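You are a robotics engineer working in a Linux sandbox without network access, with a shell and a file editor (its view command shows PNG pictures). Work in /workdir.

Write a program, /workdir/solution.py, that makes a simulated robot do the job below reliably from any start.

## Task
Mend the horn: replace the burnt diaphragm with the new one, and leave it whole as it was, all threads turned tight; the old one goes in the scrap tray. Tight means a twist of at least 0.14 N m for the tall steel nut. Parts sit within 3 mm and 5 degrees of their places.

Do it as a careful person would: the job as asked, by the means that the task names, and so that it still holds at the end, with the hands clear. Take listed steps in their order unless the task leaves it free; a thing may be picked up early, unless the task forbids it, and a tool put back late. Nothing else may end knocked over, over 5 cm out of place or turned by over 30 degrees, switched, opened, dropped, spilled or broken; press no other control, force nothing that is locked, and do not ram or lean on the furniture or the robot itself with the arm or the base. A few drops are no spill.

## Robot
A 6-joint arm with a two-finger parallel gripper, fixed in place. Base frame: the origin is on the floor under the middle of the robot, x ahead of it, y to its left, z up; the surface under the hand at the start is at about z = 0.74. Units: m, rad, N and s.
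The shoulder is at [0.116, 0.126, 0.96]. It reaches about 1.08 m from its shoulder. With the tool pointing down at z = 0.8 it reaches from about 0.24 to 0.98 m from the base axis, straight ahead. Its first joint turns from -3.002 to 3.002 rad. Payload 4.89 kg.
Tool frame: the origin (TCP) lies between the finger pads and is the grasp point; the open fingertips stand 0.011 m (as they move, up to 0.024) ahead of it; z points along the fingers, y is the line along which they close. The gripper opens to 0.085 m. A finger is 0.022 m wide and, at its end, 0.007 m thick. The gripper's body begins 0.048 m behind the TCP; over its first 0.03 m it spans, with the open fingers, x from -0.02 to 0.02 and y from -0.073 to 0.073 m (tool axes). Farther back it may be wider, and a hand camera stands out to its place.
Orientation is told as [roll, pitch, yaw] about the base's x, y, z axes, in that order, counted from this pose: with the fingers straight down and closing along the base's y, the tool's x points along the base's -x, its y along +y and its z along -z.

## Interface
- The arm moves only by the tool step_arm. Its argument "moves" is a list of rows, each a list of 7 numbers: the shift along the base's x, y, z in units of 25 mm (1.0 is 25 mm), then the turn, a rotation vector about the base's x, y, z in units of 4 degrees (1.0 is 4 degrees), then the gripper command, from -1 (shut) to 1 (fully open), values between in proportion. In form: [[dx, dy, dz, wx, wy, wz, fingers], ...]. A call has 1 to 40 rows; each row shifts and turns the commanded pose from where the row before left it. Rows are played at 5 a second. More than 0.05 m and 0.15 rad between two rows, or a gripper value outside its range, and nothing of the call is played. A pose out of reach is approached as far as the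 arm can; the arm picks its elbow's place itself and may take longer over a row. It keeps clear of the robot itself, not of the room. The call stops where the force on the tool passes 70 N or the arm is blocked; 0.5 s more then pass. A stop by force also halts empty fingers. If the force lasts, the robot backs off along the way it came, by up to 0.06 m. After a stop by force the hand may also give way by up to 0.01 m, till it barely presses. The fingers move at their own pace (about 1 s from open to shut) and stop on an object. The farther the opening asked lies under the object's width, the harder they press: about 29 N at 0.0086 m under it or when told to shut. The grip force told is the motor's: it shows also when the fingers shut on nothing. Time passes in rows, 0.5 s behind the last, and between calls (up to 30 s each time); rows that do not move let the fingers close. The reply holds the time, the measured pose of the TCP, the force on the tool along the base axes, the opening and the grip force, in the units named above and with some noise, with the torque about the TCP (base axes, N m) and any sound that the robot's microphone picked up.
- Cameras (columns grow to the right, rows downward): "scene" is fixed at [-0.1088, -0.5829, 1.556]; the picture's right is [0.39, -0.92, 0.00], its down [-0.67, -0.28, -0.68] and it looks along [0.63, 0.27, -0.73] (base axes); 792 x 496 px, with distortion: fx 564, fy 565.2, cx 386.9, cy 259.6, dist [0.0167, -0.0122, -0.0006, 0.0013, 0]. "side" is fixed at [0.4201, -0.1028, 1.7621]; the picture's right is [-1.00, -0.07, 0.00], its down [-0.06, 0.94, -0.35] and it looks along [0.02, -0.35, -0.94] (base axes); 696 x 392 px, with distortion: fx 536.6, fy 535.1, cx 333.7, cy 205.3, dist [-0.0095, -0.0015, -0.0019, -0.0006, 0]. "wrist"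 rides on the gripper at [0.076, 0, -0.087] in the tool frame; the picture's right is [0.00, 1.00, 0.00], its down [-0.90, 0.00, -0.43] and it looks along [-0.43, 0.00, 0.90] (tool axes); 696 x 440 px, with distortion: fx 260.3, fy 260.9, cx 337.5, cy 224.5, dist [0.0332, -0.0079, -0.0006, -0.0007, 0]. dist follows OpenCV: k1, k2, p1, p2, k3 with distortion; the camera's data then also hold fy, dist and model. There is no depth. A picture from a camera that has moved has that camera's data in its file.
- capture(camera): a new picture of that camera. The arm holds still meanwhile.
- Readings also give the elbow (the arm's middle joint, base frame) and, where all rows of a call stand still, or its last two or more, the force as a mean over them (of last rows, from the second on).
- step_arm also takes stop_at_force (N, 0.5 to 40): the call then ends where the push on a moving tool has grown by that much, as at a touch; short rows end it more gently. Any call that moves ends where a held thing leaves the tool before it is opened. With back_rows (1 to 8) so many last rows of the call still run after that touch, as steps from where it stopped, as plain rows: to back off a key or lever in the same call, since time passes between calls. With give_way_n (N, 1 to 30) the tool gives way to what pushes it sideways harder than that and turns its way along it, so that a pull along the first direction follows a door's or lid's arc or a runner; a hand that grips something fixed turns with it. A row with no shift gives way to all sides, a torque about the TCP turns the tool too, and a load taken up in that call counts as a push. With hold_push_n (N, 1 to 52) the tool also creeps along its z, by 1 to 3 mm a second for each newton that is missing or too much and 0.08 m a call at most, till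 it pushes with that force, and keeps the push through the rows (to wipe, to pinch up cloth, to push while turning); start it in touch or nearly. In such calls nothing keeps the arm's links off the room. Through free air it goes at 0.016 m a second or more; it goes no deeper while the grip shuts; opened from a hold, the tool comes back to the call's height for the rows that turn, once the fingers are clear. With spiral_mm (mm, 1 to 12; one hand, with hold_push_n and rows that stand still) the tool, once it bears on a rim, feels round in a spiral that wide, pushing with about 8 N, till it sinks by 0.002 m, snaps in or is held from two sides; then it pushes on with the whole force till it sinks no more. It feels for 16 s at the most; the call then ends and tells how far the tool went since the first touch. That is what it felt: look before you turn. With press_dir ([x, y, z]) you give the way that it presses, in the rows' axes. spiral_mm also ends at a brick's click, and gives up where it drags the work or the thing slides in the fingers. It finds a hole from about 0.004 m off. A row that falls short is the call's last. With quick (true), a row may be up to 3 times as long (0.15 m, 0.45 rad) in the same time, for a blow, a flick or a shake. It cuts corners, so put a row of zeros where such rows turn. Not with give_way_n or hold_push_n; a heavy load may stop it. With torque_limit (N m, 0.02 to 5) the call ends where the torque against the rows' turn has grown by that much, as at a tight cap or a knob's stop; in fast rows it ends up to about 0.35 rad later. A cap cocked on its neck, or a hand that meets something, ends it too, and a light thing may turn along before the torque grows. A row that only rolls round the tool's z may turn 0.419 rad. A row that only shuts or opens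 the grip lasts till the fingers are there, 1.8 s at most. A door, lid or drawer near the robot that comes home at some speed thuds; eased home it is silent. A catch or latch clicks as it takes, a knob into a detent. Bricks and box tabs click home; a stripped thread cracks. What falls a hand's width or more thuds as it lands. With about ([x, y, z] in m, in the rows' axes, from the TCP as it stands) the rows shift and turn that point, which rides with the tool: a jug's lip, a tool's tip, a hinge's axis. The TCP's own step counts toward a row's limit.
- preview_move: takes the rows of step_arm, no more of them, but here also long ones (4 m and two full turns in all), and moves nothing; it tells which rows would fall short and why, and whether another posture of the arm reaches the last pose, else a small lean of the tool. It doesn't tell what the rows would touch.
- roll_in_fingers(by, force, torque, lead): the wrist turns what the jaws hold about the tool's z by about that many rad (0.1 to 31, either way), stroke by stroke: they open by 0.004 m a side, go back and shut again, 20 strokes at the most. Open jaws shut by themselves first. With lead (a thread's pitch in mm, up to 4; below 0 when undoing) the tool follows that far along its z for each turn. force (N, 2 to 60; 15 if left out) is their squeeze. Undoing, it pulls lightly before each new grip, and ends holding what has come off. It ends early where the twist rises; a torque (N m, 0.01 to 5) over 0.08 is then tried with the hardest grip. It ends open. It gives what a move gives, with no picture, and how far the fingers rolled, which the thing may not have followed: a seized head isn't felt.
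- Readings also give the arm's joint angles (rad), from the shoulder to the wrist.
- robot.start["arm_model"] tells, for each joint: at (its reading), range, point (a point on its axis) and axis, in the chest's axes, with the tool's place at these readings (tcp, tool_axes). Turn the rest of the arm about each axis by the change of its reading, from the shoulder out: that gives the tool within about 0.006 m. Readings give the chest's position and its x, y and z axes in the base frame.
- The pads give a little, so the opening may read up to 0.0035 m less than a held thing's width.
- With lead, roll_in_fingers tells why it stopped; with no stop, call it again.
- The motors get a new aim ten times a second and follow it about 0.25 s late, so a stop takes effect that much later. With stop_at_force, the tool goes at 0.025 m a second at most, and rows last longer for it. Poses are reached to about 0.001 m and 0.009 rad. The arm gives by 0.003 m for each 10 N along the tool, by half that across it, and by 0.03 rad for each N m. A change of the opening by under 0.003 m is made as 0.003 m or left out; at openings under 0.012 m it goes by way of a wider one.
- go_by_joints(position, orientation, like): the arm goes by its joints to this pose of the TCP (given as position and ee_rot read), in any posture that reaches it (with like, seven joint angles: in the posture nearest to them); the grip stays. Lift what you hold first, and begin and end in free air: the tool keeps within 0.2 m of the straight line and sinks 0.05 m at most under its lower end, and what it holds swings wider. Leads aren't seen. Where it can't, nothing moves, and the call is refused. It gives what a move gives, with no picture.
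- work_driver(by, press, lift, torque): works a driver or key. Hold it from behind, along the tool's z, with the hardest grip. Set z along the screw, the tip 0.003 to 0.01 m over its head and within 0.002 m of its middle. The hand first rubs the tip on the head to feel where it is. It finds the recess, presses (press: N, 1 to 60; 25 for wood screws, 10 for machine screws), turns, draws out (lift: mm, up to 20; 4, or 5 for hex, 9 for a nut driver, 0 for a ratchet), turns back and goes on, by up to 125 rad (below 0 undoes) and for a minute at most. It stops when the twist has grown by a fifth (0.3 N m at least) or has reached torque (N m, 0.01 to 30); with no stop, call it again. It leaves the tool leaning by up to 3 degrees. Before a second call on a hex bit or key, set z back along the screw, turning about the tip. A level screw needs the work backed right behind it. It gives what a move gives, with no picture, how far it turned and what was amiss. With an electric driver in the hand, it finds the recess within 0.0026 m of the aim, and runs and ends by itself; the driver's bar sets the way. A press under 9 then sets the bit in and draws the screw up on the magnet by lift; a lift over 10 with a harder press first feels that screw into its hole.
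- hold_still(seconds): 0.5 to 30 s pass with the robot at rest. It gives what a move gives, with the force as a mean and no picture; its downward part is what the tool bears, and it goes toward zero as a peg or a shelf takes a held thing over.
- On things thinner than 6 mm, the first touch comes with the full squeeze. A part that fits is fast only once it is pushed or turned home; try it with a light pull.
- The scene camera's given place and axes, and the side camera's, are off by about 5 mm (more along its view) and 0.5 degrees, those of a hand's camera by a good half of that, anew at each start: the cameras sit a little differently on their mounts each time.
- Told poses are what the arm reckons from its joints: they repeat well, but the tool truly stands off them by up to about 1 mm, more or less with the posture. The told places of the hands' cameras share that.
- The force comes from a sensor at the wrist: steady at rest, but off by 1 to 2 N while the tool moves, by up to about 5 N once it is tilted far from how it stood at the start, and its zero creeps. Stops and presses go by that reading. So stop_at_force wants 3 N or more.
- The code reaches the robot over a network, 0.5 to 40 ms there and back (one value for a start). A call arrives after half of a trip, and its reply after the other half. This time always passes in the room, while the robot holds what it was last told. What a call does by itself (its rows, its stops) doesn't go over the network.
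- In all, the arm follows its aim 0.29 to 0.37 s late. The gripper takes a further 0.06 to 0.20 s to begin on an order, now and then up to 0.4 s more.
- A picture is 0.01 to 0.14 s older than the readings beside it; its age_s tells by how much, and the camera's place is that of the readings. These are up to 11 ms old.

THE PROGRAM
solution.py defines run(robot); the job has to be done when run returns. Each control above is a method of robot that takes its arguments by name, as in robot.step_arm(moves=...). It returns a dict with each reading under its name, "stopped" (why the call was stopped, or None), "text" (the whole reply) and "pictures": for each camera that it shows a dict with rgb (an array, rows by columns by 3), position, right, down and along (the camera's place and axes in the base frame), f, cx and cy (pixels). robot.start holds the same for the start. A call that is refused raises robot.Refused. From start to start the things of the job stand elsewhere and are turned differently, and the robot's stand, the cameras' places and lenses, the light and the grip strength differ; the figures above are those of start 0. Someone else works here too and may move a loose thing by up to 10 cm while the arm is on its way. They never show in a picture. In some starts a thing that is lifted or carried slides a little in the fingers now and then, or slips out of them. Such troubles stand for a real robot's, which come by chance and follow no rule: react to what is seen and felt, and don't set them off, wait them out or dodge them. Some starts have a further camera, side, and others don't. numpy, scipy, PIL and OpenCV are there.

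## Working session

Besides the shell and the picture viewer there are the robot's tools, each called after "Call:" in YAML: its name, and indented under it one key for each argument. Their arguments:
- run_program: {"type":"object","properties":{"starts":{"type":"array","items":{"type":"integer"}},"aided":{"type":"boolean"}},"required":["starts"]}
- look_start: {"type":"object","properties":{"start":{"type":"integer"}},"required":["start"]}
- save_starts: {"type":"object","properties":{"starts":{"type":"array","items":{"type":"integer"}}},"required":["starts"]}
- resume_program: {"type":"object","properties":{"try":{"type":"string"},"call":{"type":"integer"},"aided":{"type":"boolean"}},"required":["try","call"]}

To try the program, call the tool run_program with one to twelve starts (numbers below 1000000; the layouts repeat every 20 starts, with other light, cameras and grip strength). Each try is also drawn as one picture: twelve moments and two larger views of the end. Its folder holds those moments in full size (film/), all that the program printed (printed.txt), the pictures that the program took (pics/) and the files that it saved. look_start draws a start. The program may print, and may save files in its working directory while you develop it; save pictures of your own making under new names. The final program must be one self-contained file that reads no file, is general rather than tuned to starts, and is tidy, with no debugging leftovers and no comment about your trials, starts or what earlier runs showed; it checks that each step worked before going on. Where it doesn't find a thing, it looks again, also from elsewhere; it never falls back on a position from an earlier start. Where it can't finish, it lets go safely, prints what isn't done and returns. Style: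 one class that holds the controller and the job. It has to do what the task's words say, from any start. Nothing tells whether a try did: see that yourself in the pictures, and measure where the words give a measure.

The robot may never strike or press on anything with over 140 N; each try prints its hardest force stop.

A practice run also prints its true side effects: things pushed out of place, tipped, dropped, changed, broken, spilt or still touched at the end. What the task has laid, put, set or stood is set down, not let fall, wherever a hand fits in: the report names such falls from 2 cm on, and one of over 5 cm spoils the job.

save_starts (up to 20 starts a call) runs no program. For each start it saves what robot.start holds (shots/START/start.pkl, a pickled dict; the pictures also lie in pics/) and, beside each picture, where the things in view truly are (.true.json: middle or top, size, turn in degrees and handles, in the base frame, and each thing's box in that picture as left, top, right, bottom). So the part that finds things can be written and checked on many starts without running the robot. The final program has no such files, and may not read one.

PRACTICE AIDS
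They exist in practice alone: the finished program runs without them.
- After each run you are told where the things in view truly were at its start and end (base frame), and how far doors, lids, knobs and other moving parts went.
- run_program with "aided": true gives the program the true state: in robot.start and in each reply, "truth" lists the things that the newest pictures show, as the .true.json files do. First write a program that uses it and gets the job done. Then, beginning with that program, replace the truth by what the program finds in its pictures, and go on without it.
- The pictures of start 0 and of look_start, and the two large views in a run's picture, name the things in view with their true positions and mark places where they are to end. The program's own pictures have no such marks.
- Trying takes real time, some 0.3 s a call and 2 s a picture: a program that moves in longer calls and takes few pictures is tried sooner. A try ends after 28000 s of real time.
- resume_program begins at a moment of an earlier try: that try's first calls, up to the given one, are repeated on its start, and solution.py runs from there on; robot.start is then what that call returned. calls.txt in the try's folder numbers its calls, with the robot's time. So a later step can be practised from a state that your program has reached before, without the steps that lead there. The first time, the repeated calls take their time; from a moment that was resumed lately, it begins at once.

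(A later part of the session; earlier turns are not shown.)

```bash
cd /workdir && wc -l dev/sol.py dev/dbg.py && sed -n 1,420p dev/sol.py
```

```text
 1035 dev/sol.py
   51 dev/dbg.py
 1086 total
"""Mends the horn: swaps its burnt diaphragm for the new one and closes it again.

Poses are 4 x 4 matrices in the base frame. The hand's frame has its origin at the
TCP, z pointing back along the fingers, y along their closing and the camera on its
-x side. A part's frame has its origin under its middle and z up. The horn's frame
lies on its top plate, with the red mark on the -x side. Units: m, rad, N.
"""
from functools import partial
from types import SimpleNamespace as Record

import cv2
import numpy as np
from numpy.linalg import inv, norm
from scipy.ndimage import gaussian_filter1d, maximum_filter
from scipy.spatial.transform import Rotation


def frame(x=0.0, y=0.0, z=0.0, yaw=0.0, lean=(0.0, 0.0)):
    pose = np.eye(4)
    pose[:3, :3] = Rotation.from_euler('xyz', [*lean, yaw]).as_matrix()
    pose[:3, 3] = x, y, z
    return pose


def nudged(pose, change, axes):
    """The pose shifted and turned about its origin by six numbers along the axes."""
    result = pose.copy()
    result[:3, :3] = Rotation.from_rotvec(axes @ change[3:]).as_matrix() @ pose[:3, :3]
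    result[:3, 3] += axes @ change[:3]
    return result


def apply(pose, points):
    return points @ pose[:3, :3].T + pose[:3, 3]


def wrap(angle):
    return (angle + np.pi) % (2 * np.pi) - np.pi


def heading(pose):
    return np.arctan2(pose[1, 0], pose[0, 0])


def tilt(pose):
    return np.arccos(np.clip(pose[2, 2], -1, 1))


def apart(a, b):
    """The level distance between two poses."""
    return norm(a[:2, 3] - b[:2, 3])


def circle(radius, z, x=0.0, y=0.0, dark=0):
    """Edge points: place, tangent, and 1 where the inside is darker (-1: brighter)."""
    count = int(np.clip(radius * 2000, 12, 80))
    c, s = np.cos(np.arange(count) * 2 * np.pi / count), np.sin(np.arange(count) * 2 * np.pi / count)
    one = np.ones(count)
    return np.c_[x + radius * c, y + radius * s, z * one, -s, c, 0 * one, dark * one]


def line(start, end, count, dark=0):
    way = np.subtract(end, start)
    return np.c_[np.linspace(start, end, count), np.tile([*way / norm(way), dark], (count, 1))]


def square(half, z):
    corners = [(half, -half, z), (half, half, z), (-half, half, z), (-half, -half, z)]
    return np.vstack([line(corners[k - 1], corners[k], 26, 1)[1:-1] for k in range(4)])


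BENCH = 0.74
PLATE = 0.105                       # the horn's top plate over the bench
CARTON = 0.024
TRAY_FLOOR = 0.004
STUDS = [(0.042 * np.cos(a), 0.042 * np.sin(a)) for a in np.radians([0, 120, 240])]
PINS = [(0.024 * np.cos(a), 0.024 * np.sin(a)) for a in np.radians([60, 270])]
PITCH = 0.001
TIGHT = 0.22                        # N m, with a good margin over the 0.14 asked for
ROLL = 2.85                         # how far the last joint is used to either side

# A kind of thing. edges: see circle. solids: upright cylinders (x, y, radius, foot, top).
# paint: places of a known colour. grasp: the TCP's height over its origin. sole: how far
# it reaches under its origin. opening, squeeze, width: the fingers before and in the grip,
# and what they then read. turns: its symmetry (0: round). catch: the height over its seat
# at which it rests on the pins or studs when it misses them.
NUT = Record(
    edges=np.vstack([circle(0.0096, 0.033), circle(0.0025, 0.033, dark=1), circle(0.0065, 0)]),
    solids=[(0, 0, 0.0065, 0, 0.018), (0, 0, 0.01, 0.017, 0.033)],
    paint={'grey': circle(0.006, 0.033)}, radius=0.01, turns=0,
    grasp=0.045, sole=0, opening=0.03, squeeze=0, width=0.0195, catch=0.003)
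COVER = Record(
    edges=np.vstack([circle(0.0515, 0.0045), circle(0.015, 0.038), circle(0.033, 0.022)]
                    + [circle(0.003, 0.005, x, y) for x, y in STUDS]),
    solids=[(0, 0, 0.0515, 0, 0.0045), (0, 0, 0.033, 0, 0.022), (0, 0, 0.015, 0, 0.038)],
    paint={'blue': circle(0.025, 0.022)[::3]}, radius=0.052, turns=3,
    grasp=0.0485, sole=0, opening=0.046, squeeze=0, width=0.0295, catch=0.013)
RING = Record(
    edges=np.vstack([circle(0.028, 0.01), circle(0.028, 0), circle(0.019, 0.01)]),
    solids=[(0, 0, 0.028, 0, 0.01)],
    paint={'orange': circle(0.0235, 0.01)[::2]}, radius=0.028, turns=0,
    grasp=0.023, sole=0, opening=0.068, squeeze=0.051, width=0.052, catch=0.007)
DIAPHRAGM = Record(
    edges=np.vstack([circle(0.028, 0.008), circle(0.028, 0), circle(0.018, 0.008)]
                    + [circle(0.0017, 0.008, x, y, dark=1) for x, y in PINS]
                    + [line((-0.03, y, 0.002), (-0.03, y, 0.007), 4) for y in (-0.0055, 0.0055)]),
    solids=[(0, 0, 0.028, 0, 0.008), (0, 0, 0.014, 0, 0.011), (0, 0, 0.008, 0, 0.014)],
    paint={}, mark=line((-0.029, -0.004, 0.007), (-0.029, 0.004, 0.007), 5), radius=0.03, turns=1,
    grasp=0.0218, sole=0.003, opening=0.068, squeeze=0.052, width=0.055, catch=0.0065)
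HORN = Record(
    edges=np.vstack([square(0.0849, -0.0981), circle(0.052, 0), circle(0.0163, 0, dark=-1),
                     circle(0.018, 0, dark=1), circle(0.0045, 0, x=-0.036)]),
    solids=[(0, 0, 0.052, -0.035, 0)], paint={}, mark=circle(0.003, 0, x=-0.036))
HORN_BULK = [(0, 0, 0.054, -0.06, 0.013), (0, 0, 0.075, -0.09, -0.06), (0, 0, 0.105, -PLATE, -0.09)]

# How far a fit may go from its guess: along x, y, z, then about them.
LEVEL = np.array([0.005, 0.005, 0, 0, 0, 0.1])
FREE = np.array([0.005, 0.005, 0.005, 0.1, 0.1, 0.1])
HELD = np.array([0.003, 0.0005, 0.002, 0.005, 0.05, 0.05])
MOUNT = np.array([0.003, 0.003, 0.005, 0.006, 0.006, 0.006])


class HornMender:
    """The arm, its cameras and the job. A step that fails raises RuntimeError and is tried again."""

    def __init__(self, robot):
        self.robot = robot
        self.read(robot.start)
        self.aim = self.hand.copy()
        self.opening = 0.085
        model = robot.start['arm_model']
        self.axis = np.array(model['point'][0][:2])
        self.sidestep = (np.array(model['tcp'][:2]) - self.axis) @ model['axis'][1][:2]
        self.wood = None            # the bench's colour
        self.mount = np.eye(4)      # correction to the hand camera's told pose
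        self.bench = BENCH
        self.horn = None
        self.floor_plan = None
        self.tray = None
        self.held = None
        self.in_hand = None         # the held part's pose in the hand's frame
        self.nuts = [self.part(f'nut {n + 1}', NUT, frame(x, y, 0.005))
                     for n, (x, y) in enumerate(STUDS)]
        self.cover = self.part('the cover', COVER, frame())
        self.ring = self.part('the foam ring', RING, frame(z=0.008))
        self.burnt = self.part('the burnt diaphragm', DIAPHRAGM, frame())
        self.spare = self.part('the new diaphragm', DIAPHRAGM, frame(), fitted=False)
        self.parts = [*self.nuts, self.cover, self.ring, self.burnt, self.spare]

    @staticmethod
    def part(name, kind, seat, fitted=True):
        return Record(name=name, kind=kind, seat=seat, fitted=fitted, pose=None)

    # ---------------------------------------------------------------- the arm

    def read(self, reply):
        self.hand = frame(*reply['position'], reply['ee_rot'][2], reply['ee_rot'][:2])
        self.joints = reply['joint angles']
        self.force = np.array(reply['force'])
        self.twist = reply['wrist_torque'][2]
        self.width = reply['grip_width']

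    def play(self, poses, **options):
        """Goes through the poses, a row each. Returns why the arm stopped, or None."""
        fingers = float(np.clip(self.opening / 0.0425 - 1, -1, 1))
        for first in range(0, len(poses), 40):
            rows, last = [], self.aim
            for pose in poses[first:first + 40]:
                shift = (pose[:3, 3] - last[:3, 3]) / 0.025
                turn = Rotation.from_matrix(pose[:3, :3] @ last[:3, :3].T).as_rotvec()
                rows.append([*shift.round(7).tolist(), *(np.degrees(turn) / 4).round(7).tolist(), fingers])
                last = pose
            reply = self.robot.step_arm(moves=rows, **options)
            self.read(reply)
            self.aim = self.hand.copy() if reply['stopped'] else last
            if self.held:
                self.held.pose = self.hand @ self.in_hand
                if self.held.kind.squeeze == 0 and self.width < self.held.kind.width - 0.008:
                    self.lose()
            if reply['stopped']:
                return reply['stopped']
        return None

    def lose(self):
        part, self.held = self.held, None
        raise RuntimeError(f'{part.name} has left the fingers')

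    def easy_yaw(self, pose):
        """The hand's yaw at that place with the last joint in the middle of its range."""
        x, y = pose[:2, 3] - self.axis
        return np.arctan2(y, x) - np.arcsin(np.clip(self.sidestep / np.hypot(x, y), -1, 1))

    def roll(self, pose):
        """The last joint's angle at that pose of the hand."""
        return wrap(self.easy_yaw(pose) - heading(pose))

    def path(self, goal, stride):
        """Poses on the straight way to the goal, turning the way that the last joint allows."""
        shift = goal[:3, 3] - self.aim[:3, 3]
        yaw = self.easy_yaw(goal) - self.roll(goal) - self.easy_yaw(self.aim) + self.roll(self.aim)
        lean = Rotation.from_matrix((frame(yaw=-yaw) @ goal)[:3, :3] @ self.aim[:3, :3].T).as_rotvec()
        count = int(max(norm(shift) / stride, (abs(yaw) + norm(lean)) / 0.14)) + 1
        poses = []
        for share in np.arange(1, count + 1) / count:
            pose = nudged(self.aim, share * np.r_[shift, lean], np.eye(3))
            poses.append(nudged(pose, np.r_[np.zeros(5), share * yaw], np.eye(3)))
        return poses

    def move(self, goal, stride=0.035):
        """A move through free air, ending at rest."""
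        poses = self.path(goal, stride)
        stopped = self.play(poses + poses[-1:] * 2)
        if stopped:
            raise RuntimeError(stopped)

    def rise(self, height, stride=0.01):
        self.move(frame(z=height) @ self.aim, stride)

    def travel(self, goal):
        """Moves to the goal, over the horn's top if it is not close by."""
        if apart(goal, self.aim) > 0.02 or abs(wrap(heading(goal) - heading(self.aim))) > 0.3:
            height = max(self.bench + PLATE + 0.1, goal[2, 3])
            if self.aim[2, 3] < height - 0.002:
                self.rise(height - self.aim[2, 3], 0.025)
            if goal[2, 3] < height - 0.002:
                self.move(frame(z=height - goal[2, 3]) @ goal)
        self.move(goal, 0.025)

    def settle(self, goal, hang):
        """Corrects the aim till the point that hangs so far under the TCP is truly in place."""
        tip = np.array([0, 0, -hang])
        self.move(goal)
        for _ in range(4):
            lean = Rotation.from_matrix(goal[:3, :3] @ self.hand[:3, :3].T).as_rotvec()
            miss = apply(goal, tip) - apply(self.hand, tip)
            if norm(miss[:2]) < 0.0003 and norm(lean) < 0.012:
                return
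            self.move(nudged(self.aim, 0.7 * np.r_[goal[:3, 3] - self.hand[:3, 3], lean], np.eye(3)))

    def lower(self, depth, force=3.0, stride=0.0015):
        """Goes down by the depth at most. Tells whether it met something."""
        goal = frame(z=-depth) @ self.aim
        unloaded = self.force[2]
        while self.play(self.path(goal, stride), stop_at_force=force):
            height = self.hand[2, 3]
            if self.force[2] - unloaded > force / 2:
                return True
            if self.play(self.path(frame(z=-0.001) @ self.aim, stride) + [frame(z=-0.001) @ self.aim]) \
                    or self.force[2] - unloaded > 1.2 or height < goal[2, 3] + 0.001:
                return True
        return False

    def fingers(self, opening):
        self.opening = opening
        self.play([self.aim])

    def spin(self, angle, rate=0.41, climb=0.0, **options):
        """Rolls the hand about its own axis (above 0 undoes a nut). Returns the stop and the angle made."""
        count = int(np.ceil(abs(angle) / rate))
        before = self.joints[-1]
        stopped = self.play([self.aim @ frame(z=share * climb, yaw=share * angle)
                             for share in np.arange(1, count + 1) / count], **options)
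        return stopped, before - self.joints[-1]

    # ---------------------------------------------------------------- pictures

    def look(self, camera='wrist'):
        return self.view(self.robot.capture(camera=camera)['pictures'][camera], camera)

    def view(self, picture, camera):
        told = frame(*picture['position'])
        told[:3, :3] = Rotation.from_matrix(
            np.array([picture['right'], picture['down'], picture['along']]).T).as_matrix()
        rgb = picture['rgb'].astype(np.float32)
        logs = np.log(cv2.GaussianBlur(rgb, (0, 0), 0.8) + 6)
        red, blue = logs[..., 0] - logs[..., 1], logs[..., 2] - logs[..., 1]
        colours = {
            'blue': (blue > 0.17) & (blue - red > 0.3),
            'orange': (red > 0.38) & (blue < -0.45),
            'red': np.clip((red - 0.2) / 0.25, 0, 1) * (blue > -0.42),
            'green': (red < -0.25) & (blue < 0.1),
            'grey': (abs(red) < 0.16) & (abs(blue) < 0.2),
        }
        return Record(rgb=rgb, logs=logs, red=red, blue=blue, colours=colours, told=told,
                      on_hand=camera == 'wrist', hand=self.hand, width=self.width,
                      focus=np.array([picture['f'], picture.get('fy', picture['f'])]),
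                      middle=np.array([picture['cx'], picture['cy']]),
                      dist=picture.get('dist', [0] * 5))

    def camera(self, view):
        return view.told @ self.mount if view.on_hand else view.told

    def project(self, view, points):
        local = apply(inv(self.camera(view)), points)
        x, y = np.moveaxis(local[..., :2] / np.maximum(local[..., 2:], 1e-3), -1, 0)
        k1, k2, p1, p2, k3 = view.dist
        r2 = np.minimum(x * x + y * y, 3)
        radial = 1 + r2 * (k1 + r2 * (k2 + r2 * k3))
        bent = np.stack([x * radial + 2 * p1 * x * y + p2 * (r2 + 2 * x * x),
                         y * radial + p1 * (r2 + 2 * y * y) + 2 * p2 * x * y], -1)
        return bent * view.focus + view.middle

    @staticmethod
    def sample(image, pixels):
        """The image's values at the pixels; 0 outside it."""
        flat = np.clip(pixels, -9, 9999).astype(np.float32).reshape(-1, pixels.shape[-2], 2)
        values = cv2.remap(image.astype(np.float32, copy=False), flat, None, cv2.INTER_LINEAR)
        return values.reshape(pixels.shape[:-1] + image.shape[2:])

    @staticmethod
    def grid(middle, reach, pitch):
        """Points on a level square around a point."""
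        steps = np.arange(-round(reach / pitch), round(reach / pitch) + 1) * pitch
        x, y = np.meshgrid(steps, steps, indexing='ij')
        return np.stack([x, y, 0 * x], -1) + middle

    @staticmethod
    def behind(points, eye, solids, margin):
        """Which points the solids hide from the eye."""
        hidden = np.zeros(len(points), bool)
        ray = eye - points + 1e-12
        for x, y, radius, foot, top in solids:
            ends = (np.array([[foot - margin], [top + margin]]) - points[:, 2]) / ray[:, 2]
            near, far = np.maximum(ends.min(0), 0), np.minimum(ends.max(0), 1)
            out = points[:, :2] - (x, y)
            along = np.clip(-(out * ray[:, :2]).sum(1) / (ray[:, :2] ** 2).sum(1), near, far)
            hidden |= (far > near) & (norm(out + along[:, None] * ray[:, :2], axis=1) < radius + margin)
        return hidden

    def behind_hand(self, view, points):
        """Which points the gripper hides from its camera."""
        local = apply(inv(view.hand), points)
        ray = apply(inv(view.hand), self.camera(view)[:3, 3]) - local + 1e-12
        tip = -np.interp(view.width, [0.02, 0.03, 0.056, 0.085], [0.024, 0.0234, 0.0196, 0.011])
        gap = view.width / 2
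        boxes = [(0.022, -0.075, 0.075, 0.038, 0.1)]
        for x, near, far, foot, top in [(0.012, gap, gap + 0.008, tip - 0.001, 0.02),
                                        (0.016, gap + 0.003, gap + 0.022, tip + 0.015, 0.05),
                                        (0.022, gap - 0.002, 0.077, tip + 0.034, 0.06)]:
            boxes += [(x, near, far, foot, top), (x, -far, -near, foot, top)]
        hidden = np.zeros(len(points), bool)
        for x, left, right, foot, top in boxes:
            a, b = ((-x, left, foot) - local) / ray, ((x, right, top) - local) / ray
            hidden |= np.maximum(np.minimum(a, b).max(1), 0) < np.minimum(np.maximum(a, b).min(1), 1)
        return hidden

    def in_sight(self, view, points, others=()):
        """Which points are in the picture and hidden by neither the hand nor the other things."""
        pixels = self.project(view, points)
        seen = (pixels > 4).all(1) & (pixels < np.array(view.rgb.shape[1::-1]) - 5).all(1)
        if view.on_hand:
            seen &= ~self.behind_hand(view, points)
        eye = self.camera(view)[:3, 3]
        for kind, pose in others:
            seen &= ~self.behind(apply(inv(pose), points), apply(inv(pose), eye), kind.solids, 0.0015)
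        return seen

    def edges_in_sight(self, view, kind, pose, others=()):
        eye = apply(inv(pose), self.camera(view)[:3, 3])
        edges = kind.edges[~self.behind(kind.edges[:, :3], eye, kind.solids, -0.00015)]
        return edges[self.in_sight(view, apply(pose, edges[:, :3]), others)]

    def outline(self, view, points, tangents):
        """The pixels of edge points and the edges' normals there."""
        pixels = self.project(view, points)
        along = self.project(view, points + 1e-4 * tangents) - pixels
        along /= norm(along, axis=-1, keepdims=True) + 1e-9
        return pixels, along[..., ::-1] * (-1, 1)

    def edge_score(self, view, pixels, normals, dark):
        """0 to 1 for each point: how clearly the picture has an edge there that runs that way."""
        if not hasattr(view, 'slopes'):
            view.slopes = [cv2.Sobel(view.logs, -1, 1 - k, k) / 8 for k in (0, 1)]
        dx, dy = (self.sample(slope, pixels) for slope in view.slopes)
        across = dx * normals[..., :1] + dy * normals[..., 1:]
        along = dx * normals[..., 1:] - dy * normals[..., :1]
        strength = np.maximum(norm(across, axis=-1) - 1.5 * norm(along, axis=-1), 0)
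        strength *= dark * across.sum(-1) >= 0
        return strength / (strength + 0.03)

    def rate(self, view, paint, poses, edges):
        """For each pose, how well the edges and the colours agree with the picture."""
        def place(points):
            return np.einsum('kij,nj->kni', poses[:, :3, :3], points[:, :3])
        origins = poses[:, None, :3, 3]
        pixels, normals = self.outline(view, place(edges) + origins, place(edges[:, 3:6]))
        shape = self.edge_score(view, pixels, normals, edges[:, 6]).mean(1)
        colour = np.ones(len(poses))
        for name, points in paint.items():
            colour *= self.sample(view.colours[name], self.project(view, place(points) + origins)).mean(1)
        return shape, colour

    def best_of(self, view, kind, poses):
        poses = np.array(poses)
        edges = self.edges_in_sight(view, kind, poses[len(poses) // 2])
        if len(edges) < 10:
            return poses[len(poses) // 2]
        paint = {**kind.paint, 'red': kind.mark} if hasattr(kind, 'mark') else kind.paint
        shape, colour = self.rate(view, paint, poses, edges)
        return poses[np.argmax(shape * (0.5 + colour))]

    def nearest_edges(self, view, pixels, normals, dark, reach):
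        """The picture's edges within reach along the normals, and their strengths."""
        steps = np.arange(-reach - 2, reach + 2.1, 0.5)
        lines = pixels[:, None] + steps[:, None] * normals[:, None]
        aside = (normals[:, ::-1] * (0.8, -0.8))[:, None]
        profile = np.mean([self.sample(view.rgb, lines + k * aside) for k in (-1, 0, 1)], 0)
        slope = 2 * gaussian_filter1d(profile, 1.3, axis=1, order=1)
        size = norm(slope, axis=2) * (dark[:, None] * slope.sum(2) >= 0)
        left, middle, right = size[:, :-2], size[:, 1:-1], size[:, 2:]
        peaks = middle * ((middle >= left) & (middle > right) & (abs(steps[1:-1]) <= reach))
        best = (np.arange(len(pixels)), (peaks * np.exp(-0.5 * (steps[1:-1] / reach) ** 2)).argmax(1))
        bend = np.minimum(left[best] - 2 * middle[best] + right[best], -1e-6)
        offset = steps[1:-1][best[1]] + np.clip(0.25 * (left[best] - right[best]) / bend, -0.5, 0.5)
        return pixels + offset[:, None] * normals, peaks[best]

    def fit(self, views, kind, guess, spread, others=(), reaches=(4, 2.5, 1.5, 1.5), axes=np.eye(3),
            calibrate=False):
        """Draws the kind's edges onto the pictures' edges; with calibrate, by the camera's mount too.
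```

```bash
cd /workdir && sed -n 420,1000p dev/sol.py
```

```text
        Returns the pose, how well its edges and colours agree, and the share of them in sight.
        """
        spread = np.r_[spread, MOUNT * calibrate]
        free = np.flatnonzero(spread)
        change, mount = np.zeros(12), self.mount

        def placed(change):
            self.mount = mount @ nudged(np.eye(4), change[6:], np.eye(3))
            return nudged(guess, change[:6], axes)

        def misses(change):
            pose = placed(change)
            return np.concatenate([((self.project(view, apply(pose, points)) - found) * normals).sum(1)
                                   for view, points, found, normals, _ in matches])

        for reach in reaches:
            pose, matches = placed(change), []
            for view in views:
                edges = self.edges_in_sight(view, kind, pose, others)
                if len(edges):
                    pixels, normals = self.outline(view, apply(pose, edges[:, :3]), edges[:, 3:6] @ pose[:3, :3].T)
                    found, strength = self.nearest_edges(view, pixels, normals, edges[:, 6], reach)
                    matches.append((view, edges[:, :3], found, normals, strength))
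            if not matches:
                return Record(pose=pose, shape=0.0, colour=0.0, seen=0.0)
            strength = np.concatenate([match[4] for match in matches])
            miss = misses(change)
            slopes = np.array([misses(change + 1e-5 * np.eye(12)[k]) - miss for k in free]).T / 1e-5
            step, prior = np.zeros(len(free)), spread[free] ** -2
            for _ in range(5):
                weight = 4 * strength ** 2 / (strength ** 2 + 25) / (1 + (4 * (miss + slopes @ step) / reach) ** 2)
                step = -np.linalg.solve(slopes.T @ (slopes * weight[:, None]) + np.diag(prior),
                                        slopes.T @ (weight * miss) + prior * change[free])
            change[free] += step
        return self.judge(views, kind, placed(change), others)

    def judge(self, views, kind, pose, others):
        shapes, colours = [], []
        for view in views:
            edges = self.edges_in_sight(view, kind, pose, others)
            if len(edges):
                pixels, normals = self.outline(view, apply(pose, edges[:, :3]), edges[:, 3:6] @ pose[:3, :3].T)
                shapes.extend(self.edge_score(view, pixels, normals, edges[:, 6]))
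            for name, points in kind.paint.items():
                points = apply(pose, points[:, :3])
                points = points[self.in_sight(view, points, others)]
                if len(points):
                    colours.extend(self.sample(view.colours[name], self.project(view, points)))
        return Record(pose=pose, shape=np.mean(shapes or 0.0), colour=np.mean(colours or 1.0),
                      seen=len(shapes) / len(views) / len(kind.edges))

    @staticmethod
    def good(found):
        return found.shape > 0.45 and found.colour > 0.5 and found.seen > 0.12

    def blobs(self, view, colour, middle, reach, pitch):
        """Patches of a colour on the level of the middle: their area, centre and least box."""
        points = self.grid(middle, reach, pitch)
        mask = (self.sample(view.colours[colour], self.project(view, points)) > 0.5).astype(np.uint8)
        mask = cv2.morphologyEx(mask, cv2.MORPH_CLOSE, np.ones((3, 3)))
        patches = []
        for contour in cv2.findContours(mask, cv2.RETR_EXTERNAL, cv2.CHAIN_APPROX_SIMPLE)[0]:
            (column, row), sides, _ = cv2.minAreaRect(contour)
            patches.append(Record(area=cv2.contourArea(contour) * pitch ** 2, sides=np.sort(sides) * pitch,
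                                  centre=points[0, 0] + pitch * np.array([row, column, 0])))
        return patches

    # ---------------------------------------------------------------- finding the horn

    def over(self, point, height, back=0.0, yaw=None):
        """The hand's pose over a point; back moves it so that the camera comes over the point."""
        pose = frame(point[0], point[1], height)
        yaw = self.easy_yaw(pose) if yaw is None else yaw
        return pose @ frame(yaw=yaw) @ frame(x=back)

    def others(self, *left_out):
        """The things that may hide something: kind and pose."""
        things = [(part.kind, part.pose) for part in self.parts
                  if part.pose is not None and not any(part is other for other in left_out)]
        return things + [(HORN, self.horn)] * (self.horn is not None and not any(o is HORN for o in left_out))

    def set_horn(self, pose):
        self.horn = pose
        for part in self.parts:
            if part.fitted:
                part.pose = pose @ part.seat

    def horn_shape(self):
        """The horn as one rigid thing with its nuts and cover, so far as they are on it."""
        if not self.cover.fitted:
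            return HORN
        edges, solids = [HORN.edges[HORN.edges[:, 2] < 0]], list(HORN.solids)
        for part in (self.cover, *self.nuts):
            if part.fitted:
                edges.append(part.kind.edges + np.r_[part.seat[:3, 3], np.zeros(4)])
                x, y, z = part.seat[:3, 3]
                solids += [(x, y, radius, z + foot, z + top) for _, _, radius, foot, top in part.kind.solids]
        return Record(edges=np.vstack(edges), solids=solids, paint=COVER.paint)

    def fit_horn(self, views, guess, spread=LEVEL, **options):
        loose = [(part.kind, part.pose) for part in self.parts if not part.fitted and part.pose is not None]
        inner = [(part.kind, guess @ part.seat) for part in (self.ring, self.burnt, self.spare)
                 if part.fitted and not self.cover.fitted]
        return self.fit(views, self.horn_shape(), guess, spread, loose + inner, **options)

    def blue_spots(self, views):
        """Places that look like the blue cover, the likeliest first."""
        spots = []
        for view in views:
            for patch in self.blobs(view, 'blue', np.array([0.5, 0, self.bench + PLATE + 0.015]), 0.9, 0.003):
                size = abs(np.log(patch.area / 0.0075 + 1e-6))
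                if size < 1.2 and patch.sides[0] > 0.4 * patch.sides[1] and 0.3 < norm(patch.centre[:2]) < 1:
                    spots.append((size, patch.centre))
        votes = [size - sum(norm(spot - other) < 0.05 for _, other in spots) for size, spot in spots]
        return [spots[k][1] for k in np.argsort(votes)]

    def lookouts(self):
        """Pictures of the room: those of the start, then new ones from all around."""
        yield [self.view(picture, name) for name, picture in self.robot.start['pictures'].items()]
        for bearing in (0, 0.6, 1.2, -0.6, -1.2):
            self.travel(self.over((0.52 * np.cos(bearing), 0.52 * np.sin(bearing)), self.bench + 0.42))
            yield [self.look(), self.look('scene')]

    def closed_horn_at(self, spot):
        self.travel(self.over(spot, self.bench + 0.31))
        view = self.look()
        for near in sorted(self.blue_spots([view]), key=lambda near: norm(near - spot))[:1]:
            level = frame(*near[:2], self.bench + PLATE)
            guess = self.best_of(view, self.horn_shape(), [
                frame(x, y) @ level @ frame(yaw=yaw) for x in np.linspace(-0.009, 0.009, 7)
                for y in np.linspace(-0.009, 0.009, 7) for yaw in np.arange(0, 2 * np.pi, 0.06)])
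            found = self.fit_horn([view], guess, FREE * (1, 1, 1, 0, 0, 1), reaches=(6, 4, 2.5, 1.5))
            if self.good(found):
                return found.pose
        return None

    def survey(self):
        """Finds the horn, and corrects the hand camera's mount by views from all around it."""
        self.fingers(0.085)
        for views in self.lookouts():
            poses = (self.closed_horn_at(spot) for spot in self.blue_spots(views)[:4])
            horn = next((pose for pose in poses if pose is not None), None)
            if horn is not None:
                break
        else:
            raise RuntimeError('the horn is nowhere to be seen')
        self.move(self.over(horn[:3, 3], self.bench + 0.31))
        high = self.views_around()
        horn = self.fit_horn(high, horn, FREE * (1, 1, 1, 0, 0, 1), reaches=(6, 4, 2.5, 1.5)).pose

        self.fingers(0.012)
        self.move(frame(*horn[:2, 3], horn[2, 3] + 0.085, heading(self.aim)))
        if not self.lower(0.04):
            raise RuntimeError("the fingertips did not meet the cover's knob")
        plate = self.hand[2, 3] - 0.024 - 0.038
        self.rise(0.012)
        if abs(plate - horn[2, 3]) > 0.012:
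            raise RuntimeError("the fingertips met something else than the cover's knob")
        horn[2, 3] = plate
        self.fingers(0.085)
        self.mount = np.eye(4)
        found = self.fit_horn(high + self.views_around(), horn, reaches=(8, 6, 4, 3, 2, 1.5, 1.5), calibrate=True)
        if not self.good(found):
            raise RuntimeError('the views of the horn disagree')
        self.bench = plate - PLATE
        self.set_horn(found.pose)
        self.draw_floor_plan(high)

    def views_around(self):
        views = []
        for roll in (0, 2.1, -2.1)[::1 if abs(self.joints[-1]) < 1 else -1]:
            self.spin(self.joints[-1] - roll + 1e-3)
            self.play([self.aim] * 2)
            views.append(self.look())
        return views

    def check_horn(self):
        """Measures the horn anew from where the hand is; looks for it if it has been moved."""
        found = self.fit_horn([self.look()], self.horn)
        if self.good(found) and apart(found.pose, self.horn) < 0.003:
            self.set_horn(found.pose)
            return
        self.refind_horn()
        raise RuntimeError('the horn was not where it had been')

    def refind_horn(self):
        for side in (0, 0.1, -0.1):
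            self.travel(self.over(self.horn[:2, 3] + (0, side), self.bench + 0.3, 0.06))
            view, shape = self.look(), self.horn_shape()
            top = Record(edges=circle(0.052, 0), solids=[], paint={})
            for spot in self.peaks(view, top, self.horn, 0.14)[:3]:
                guess = self.best_of(view, shape, [spot @ frame(yaw=yaw) for yaw in np.arange(-3.14, 3.14, 0.02)])
                found = self.fit_horn([view], guess, reaches=(6, 4, 2.5, 1.5))
                if self.good(found):
                    self.set_horn(found.pose)
                    return
        raise RuntimeError('the horn is nowhere to be seen')

    # ---------------------------------------------------------------- the bench

    def bare(self, view, points):
        """Which points show bare wood, going by the colour that most of the bench has."""
        pixels = self.project(view, points)
        red, blue = self.sample(view.red, pixels), self.sample(view.blue, pixels)
        return (abs(red - self.wood[0]) < 0.07) & (abs(blue - self.wood[1] + 0.04) < 0.13)

    def draw_floor_plan(self, views):
        """Maps the bare bench around the horn."""
        around = apply(self.horn, circle(0.14, -PLATE)[:, :3])
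        self.wood = [np.median([self.sample(getattr(view, name), self.project(view, around)) for view in views])
                     for name in ('red', 'blue')]
        points = self.grid(np.r_[self.horn[:2, 3], self.bench], 0.45, 0.005).reshape(-1, 3)
        free = np.zeros(len(points), bool)
        for view in views:
            free |= self.in_sight(view, points) & self.bare(view, points[:, None])[:, 0]
        self.floor_plan = Record(points=points, free=free)

    def free_spot(self, part):
        """The place on the bare bench nearest the horn that leaves the hand room around the part."""
        points, side = self.floor_plan.points, round(len(self.floor_plan.points) ** 0.5)
        mask = cv2.medianBlur(self.floor_plan.free.reshape(side, side).astype(np.uint8), 3)
        room = cv2.distanceTransform(np.pad(mask, 1), cv2.DIST_L2, 5)[1:-1, 1:-1].ravel() * 0.005
        from_horn = norm(points[:, :2] - self.horn[:2, 3], axis=1)
        reach = norm(points[:, :2], axis=1)
        fits = (room > part.kind.radius + 0.025) & (from_horn > 0.17) & (reach > 0.36) & (reach < 0.88)
        for other in self.parts:
            if other is not part and not other.fitted and other.pose is not None:
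                gap = 0.035 if other.kind is part.kind is NUT else 0.05
                fits &= norm(points[:, :2] - other.pose[:2, 3], axis=1) > other.kind.radius + part.kind.radius + gap
        if not fits.any():
            raise RuntimeError(f'there is no room on the bench for {part.name}')
        cost = from_horn - 3 * np.minimum(room, 0.075 + part.kind.radius / 2) + 0.3 * reach
        return points[fits][np.argmin(cost[fits])]

    def find_tray(self):
        """The middle of the red tray's floor."""
        middle = self.horn[:3, 3] if self.tray is None else self.tray
        for point in self.places_around(middle, 0.25):
            self.travel(self.over(point, self.bench + (0.31 if self.tray is None else 0.22), 0.07))
            level = np.r_[point[:2], self.bench + 0.014]
            for patch in self.blobs(self.look(), 'red', level, 0.5, 0.002):
                if patch.area > 0.008 and abs(patch.sides - (0.11, 0.135)).max() < 0.025:
                    known = self.tray is not None and norm(patch.centre[:2] - point[:2]) < 0.05
                    self.tray = np.r_[patch.centre[:2], self.bench + TRAY_FLOOR]
                    return self.tray if known else self.find_tray()
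        raise RuntimeError('the scrap tray is nowhere to be seen')

    def places_around(self, middle, reach):
        """The middle, then places to either side of it and nearer the robot, to look from."""
        out = middle[:2] / norm(middle[:2])
        aside = np.array([-out[1], out[0]])
        places = [middle[:2] + reach * way for way in (0 * out, -aside - out / 3, aside - out / 3, -0.8 * out)]
        return [place * np.clip(norm(place), 0.36, 0.8) / norm(place) for place in places]

    # ---------------------------------------------------------------- finding parts

    def peaks(self, view, kind, around, reach):
        """Poses on the level of another at which the kind's round edges show best, the best first."""
        eye = self.camera(view)[:3, 3]
        pitch = max(0.001, 1.3 * (eye[2] - around[2, 3]) / view.focus[0], reach / 85)
        points = self.grid(around[:3, 3], reach, pitch)
        poses = np.tile(frame(yaw=heading(around)), (points.size // 3, 1, 1))
        poses[:, :3, 3] = points.reshape(-1, 3)
        edges = kind.edges[~self.behind(kind.edges[:, :3], np.array([0, 0, 9.0]), kind.solids, -0.00015)]
        centred = abs((edges[:, :2] * edges[:, 3:5]).sum(1)) < 1e-6
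        edges = edges[centred & (edges[:, 2] >= np.median(edges[:, 2]) - 0.001)]
        shape, colour = self.rate(view, kind.paint, poses, edges[::len(edges) // 48 + 1])
        score = (shape * (0.5 + colour)).reshape(points.shape[:2])
        best = np.flatnonzero(score == maximum_filter(score, 9))
        return list(poses[best[np.argsort(-score.ravel()[best])[:12]]])

    def measure(self, views, part, guess, spread=LEVEL, **options):
        """The part's pose near the guess, or None."""
        if not part.kind.turns:
            spread = spread * (1, 1, 1, 1, 1, 0)
        others = [thing for thing in self.others(part) if not (part.fitted and thing[0] is HORN)]
        others = [(kind, pose) for kind, pose in others
                  if apart(pose, guess) > kind.solids[0][2] or pose[2, 3] > guess[2, 3] + 0.002]
        found = self.fit(views, part.kind, guess, spread, others, **options)
        if part.kind.turns and found.shape > 0.35:
            yaws = np.linspace(-np.pi, np.pi, 209) / part.kind.turns
            turned = self.best_of(views[0], part.kind, [found.pose @ frame(yaw=yaw) for yaw in yaws])
            found = self.fit(views, part.kind, turned, spread, others, reaches=(2.5, 1.5, 1.5))
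        return found.pose if self.good(found) else None

    def levels(self, part):
        """The heights at which the part may be lying."""
        levels = [0, CARTON] if part is not self.spare else [CARTON, 0]
        return [self.bench + level + part.kind.sole for level in levels]

    def spot_part(self, view, part, around, reach):
        """The part's pose in a picture of a wide patch, or None."""
        for level in self.levels(part):
            found = []
            yaw = 0 if part.pose is None else heading(part.pose)
            for guess in self.peaks(view, part.kind, frame(*around[:2], level, yaw), reach)[:4]:
                pose = self.measure([view], part, guess, reaches=(2.5, 1.5, 1.5))
                taken = [other.pose for other in self.parts
                         if other is not part and other.kind is part.kind and other.pose is not None]
                if pose is not None and all(apart(pose, other) > 1.8 * part.kind.radius for other in taken):
                    found.append(pose)
            if found:
                return found[0]
        return None

    def search(self, part):
        """Looks for a part that is not where it was thought to be, from several places."""
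        first = part.pose is None
        middle = (self.horn if first else part.pose)[:3, 3]
        self.fingers(0.085)
        for height, reach in ((0.21, 0.16), (0.31, 0.28))[first:]:
            for point in self.places_around(middle, reach * 0.7):
                self.travel(self.over(point, self.bench + height, 0.05))
                pose = self.spot_part(self.look(), part, point, reach)
                if pose is not None:
                    part.pose = pose
                    return
        raise RuntimeError(f'{part.name} is nowhere to be seen')

    # ---------------------------------------------------------------- handling parts

    def clearance(self, hand, part):
        """The least gap between the open hand at that pose and the other things."""
        gap = part.kind.opening / 2
        balls = np.array([(-0.076, 0, 0.087, 0.03)] + [
            (0, side * y, z, radius) for side in (-1, 1)
            for y, z, radius in ((gap + 0.002, -0.012, 0.011), (gap + 0.008, 0.012, 0.015), (0.052, 0.052, 0.026))])
        things = [(other.kind.solids, other.pose) for other in self.parts
                  if other is not part and other.pose is not None and not (other.fitted and part.fitted)]
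        gaps = [1.0]
        for solids, pose in things + [(HORN_BULK, self.horn)] * (not part.fitted):
            x, y, z = apply(inv(pose) @ hand, balls[:, :3]).T
            for cx, cy, radius, foot, top in solids:
                out = np.maximum(np.hypot(x - cx, y - cy) - radius, 0)
                gaps.append((np.hypot(out, z - np.clip(z, foot, top)) - balls[:, 3]).min())
        return min(gaps)

    def grasp_pose(self, part, pose):
        """The hand's pose for the part at that pose: clear of other things, and easy for the wrist."""
        if part.kind is DIAPHRAGM or (part.fitted and part.kind is not NUT):
            yaws = [0, np.pi]
        else:
            yaws = np.arange(0, 2 * np.pi, np.pi / (1.5 if part.kind is COVER else 12))
        hands = [pose @ frame(z=part.kind.grasp, yaw=yaw) for yaw in yaws]

        def cost(hand):
            roll = abs(self.roll(hand))
            return roll + 9 * (roll > ROLL) - 300 * min(self.clearance(hand, part), 0.012)
        return min(hands, key=cost)

    def approach(self, part):
        """Brings the open fingers around the part, going by a last close look."""
        if part.pose is None:
            self.search(part)
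        for _ in range(4):
            self.travel(frame(z=0.03) @ self.grasp_pose(part, part.pose))
            self.fingers(max(part.kind.opening, 0.06))
            pose = self.measure([self.look()], part, part.pose, reaches=(8, 5, 2.5, 1.5, 1.5))
            if pose is None and part.fitted:
                self.refind_horn()
            elif pose is None:
                self.search(part)
            else:
                moved, part.pose = apart(pose, part.pose), pose
                if moved < 0.004:
                    break
        else:
            raise RuntimeError(f'{part.name} could not be made out from close by')
        goal = self.grasp_pose(part, part.pose)
        self.opening = part.kind.opening
        self.settle(frame(z=0.02) @ goal, 0.02)
        if self.lower(self.hand[2, 3] - goal[2, 3], 4, 0.004):
            self.rise(0.03)
            raise RuntimeError(f'the fingers met something on their way to {part.name}')

    def close_on(self, part):
        self.fingers(part.kind.squeeze)
        if abs(self.width - part.kind.width) > 0.005:
            self.fingers(part.kind.opening)
            self.rise(0.03)
            raise RuntimeError(f'the fingers did not close on {part.name}')

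    def take_up(self, part):
        """Lifts the part that the fingers have closed on."""
        self.in_hand = inv(self.hand) @ part.pose
        self.in_hand[1, 3] = 0
        self.held, part.fitted = part, False
        self.rise(0.02, 0.005)
        self.inspect()

    def pick(self, part):
        if self.held is not part:
            self.approach(part)
            self.close_on(part)
            self.take_up(part)

    def inspect(self):
        """Measures how the held part lies in the fingers."""
        part, view = self.held, self.look()
        kind = part.kind
        if kind is RING:
            squash = np.r_[1, min(self.width / 0.056, 1), 1]
            kind = Record(edges=kind.edges * np.r_[squash, squash, 1], solids=[(0, 0, 0.024, 0, 0.01)],
                          paint={name: points[:, :3] * squash for name, points in kind.paint.items()})
        spread = HELD * (1, 1, 1, 1, 1, part.kind.turns > 0)
        found = self.fit([view], kind, self.hand @ self.in_hand, spread, axes=self.hand[:3, :3])
        if not self.good(found):
            raise RuntimeError(f'{part.name} is not in the fingers as it should be')
        part.pose = found.pose
        self.in_hand = inv(self.hand) @ found.pose

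    def hand_for(self, pose):
        """The hand's pose that brings the held part to that pose."""
        return pose @ inv(self.in_hand)

    def let_go(self):
        part, self.held = self.held, None
        self.fingers(part.kind.opening)
        self.rise(0.03)

    def set_down(self, point):
        """Stands the held part on the level surface at the point, and sees that it stays there."""
        part = self.held
        yaw = self.easy_yaw(frame(*point)) + heading(self.in_hand)
        pose = frame(*point[:2], point[2] + part.kind.sole, yaw)
        self.travel(frame(z=0.012) @ self.hand_for(pose))
        self.inspect()
        self.move(frame(z=0.004) @ self.hand_for(pose))
        if not self.lower(0.012):
            raise RuntimeError(f'{part.name} met nothing to stand on')
        pose[:2, 3] = part.pose[:2, 3]
        self.let_go()
        part.pose = pose
        self.fingers(max(part.kind.opening, 0.06))
        found = self.measure([self.look()], part, pose)
        if found is None:
            raise RuntimeError(f'{part.name} does not stand where it was set down')
        part.pose = found

    def park(self):
        """Sets the held part down on a spot of the bench that is seen to be bare."""
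        part = self.held
        for _ in range(6):
            spot = self.free_spot(part)
            self.travel(self.over(spot, self.bench + PLATE + 0.1, 0.04))
            view, points = self.look(), self.floor_plan.points
            near = np.flatnonzero(norm(points - spot, axis=1) < 0.12)
            near = near[self.in_sight(view, points[near], self.others())]
            self.floor_plan.free[near] = self.bare(view, points[near][:, None])[:, 0]
            under = norm(points - spot, axis=1) < part.kind.radius + 0.02
            if self.floor_plan.free[under].mean() > 0.97:
                return self.set_down(spot)
        raise RuntimeError(f'there is no room on the bench for {part.name}')

    def bring_to_seat(self, part):
        """Carries the held part over its seat, measuring the horn and the part on the way."""
        yaws = [0] if part.kind.turns else [heading(self.in_hand) + self.easy_yaw(self.horn) - heading(self.horn)]
        seat = part.seat @ frame(yaw=yaws[0])
        hand = self.hand_for(self.horn @ seat)
        self.travel(self.over(self.horn[:3, 3], self.bench + PLATE + 0.1, 0.04, heading(hand)))
        self.check_horn()
        self.move(frame(z=self.bench + PLATE + 0.1 - hand[2, 3]) @ self.hand_for(self.horn @ seat))
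        self.move(frame(z=part.kind.catch + 0.012) @ self.hand_for(self.horn @ seat), 0.02)
        self.inspect()
        return self.horn @ seat

    def feel_in(self, part, seat, enough):
        """Lowers the held part onto its pins or studs, trying around, till it is that near its seat."""
        around = [(0, 0)] + [(radius * np.cos(a), radius * np.sin(a)) for radius, count in ((0.0007, 6), (0.0014, 10))
                             for a in np.arange(count) * 2 * np.pi / count]
        for x, y in around:
            self.settle(self.hand_for(frame(x, y, part.kind.catch + 0.002) @ seat), part.kind.grasp)
            self.lower(part.kind.catch + 0.004, 5)
            if part.pose[2, 3] - seat[2, 3] < enough:
                return
            self.rise(seat[2, 3] + part.kind.catch + 0.003 - part.pose[2, 3])
            self.inspect()
        raise RuntimeError(f'{part.name} does not go into its place')

    # ---------------------------------------------------------------- threads

    def on_thread(self):
        """Tells by a light pull whether the gripped nut is on its thread. If not, it stays lifted."""
        aim, height = self.aim, self.hand[2, 3]
        self.rise(0.003, 0.0015)
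        if self.hand[2, 3] - height > 0.002:
            return False
        self.move(aim)
        return True

    def regrip(self, roll):
        """Lets go of a nut on its thread, turns the last joint to that angle and grips again."""
        self.fingers(0.026)
        self.spin(self.joints[-1] - roll + 1e-3)
        self.fingers(0)

    def unscrew(self, nut):
        self.approach(nut)
        self.close_on(nut)
        for stroke in range(12):
            self.regrip(ROLL)
            climb = PITCH * ROLL / np.pi
            stopped, _ = self.spin(2 * ROLL, climb=climb)
            if stopped:
                raise RuntimeError(stopped)
            nut.pose = self.hand @ frame(z=-NUT.grasp)
            if stroke > 1 and not self.on_thread():
                nut.pose = self.hand @ frame(z=-NUT.grasp)
                return self.take_up(nut)
        raise RuntimeError(f'{nut.name} does not come off')

    def run_down(self, nut):
        """Turns the gripped nut down its thread till the twist rises."""
        lowest = (self.horn @ nut.seat)[2, 3] + NUT.grasp
        for stroke in range(10):
            drop = np.clip(self.aim[2, 3] - lowest, 0, PITCH * ROLL / np.pi)
            stopped, _ = self.spin(self.joints[-1] - ROLL, 0.3, -drop, torque_limit=0.08)
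            if stopped:
                return
            self.regrip(-ROLL)
        raise RuntimeError(f'{nut.name} does not draw tight')

    def tighten(self, nut):
        """Turns the seated nut on in small steps till it takes the full twist."""
        for _ in range(3):
            self.fingers(0.026)
            self.spin(self.joints[-1] + 1.0)
            self.play([self.aim] * 2)
            unloaded = self.twist
            self.fingers(0)
            for _ in range(30):
                self.spin(-0.06, 0.03)
                if self.twist - unloaded >= TIGHT:
                    self.fingers(NUT.opening)
                    return self.rise(0.03)
        raise RuntimeError(f'{nut.name} does not draw tight')

    # ---------------------------------------------------------------- the job

    def take_off(self, part):
        if part.fitted and part.kind is NUT:
            self.unscrew(part)
        else:
            self.pick(part)
        self.park()

    def scrap(self):
        self.pick(self.burnt)
        self.set_down(self.find_tray())

    def put_on(self, part):
        self.pick(part)
        seat = self.bring_to_seat(part)
        self.feel_in(part, seat, {id(COVER): 0.008, id(RING): 0.004}.get(id(part.kind), 0.001))
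        self.let_go()
        part.fitted = True
        self.fingers(0.085)
        found = self.measure([self.look()], part, self.horn @ part.seat, FREE / 3)
        part.pose = self.horn @ part.seat
        if found is None:
            raise RuntimeError(f'{part.name} is not seen in its place')

    def screw_on(self, nut):
        self.pick(nut)
        start = frame(z=0.005) @ self.bring_to_seat(nut)
        start = start @ frame(yaw=self.roll(self.hand_for(start)) + ROLL)
        self.feel_in(nut, start, 0.0015)
        self.move(frame(z=-0.0007) @ self.aim)
        self.spin(self.joints[-1] - ROLL, 0.3, -PITCH * ROLL / np.pi)
        if not self.on_thread():
            raise RuntimeError(f'{nut.name} has not caught its thread')
        self.held, nut.fitted = None, True
        nut.pose = self.horn @ nut.seat
        self.regrip(-ROLL)
        self.run_down(nut)
        self.tighten(nut)

    def check_tight(self, nut):
        self.approach(nut)
        self.tighten(nut)
```

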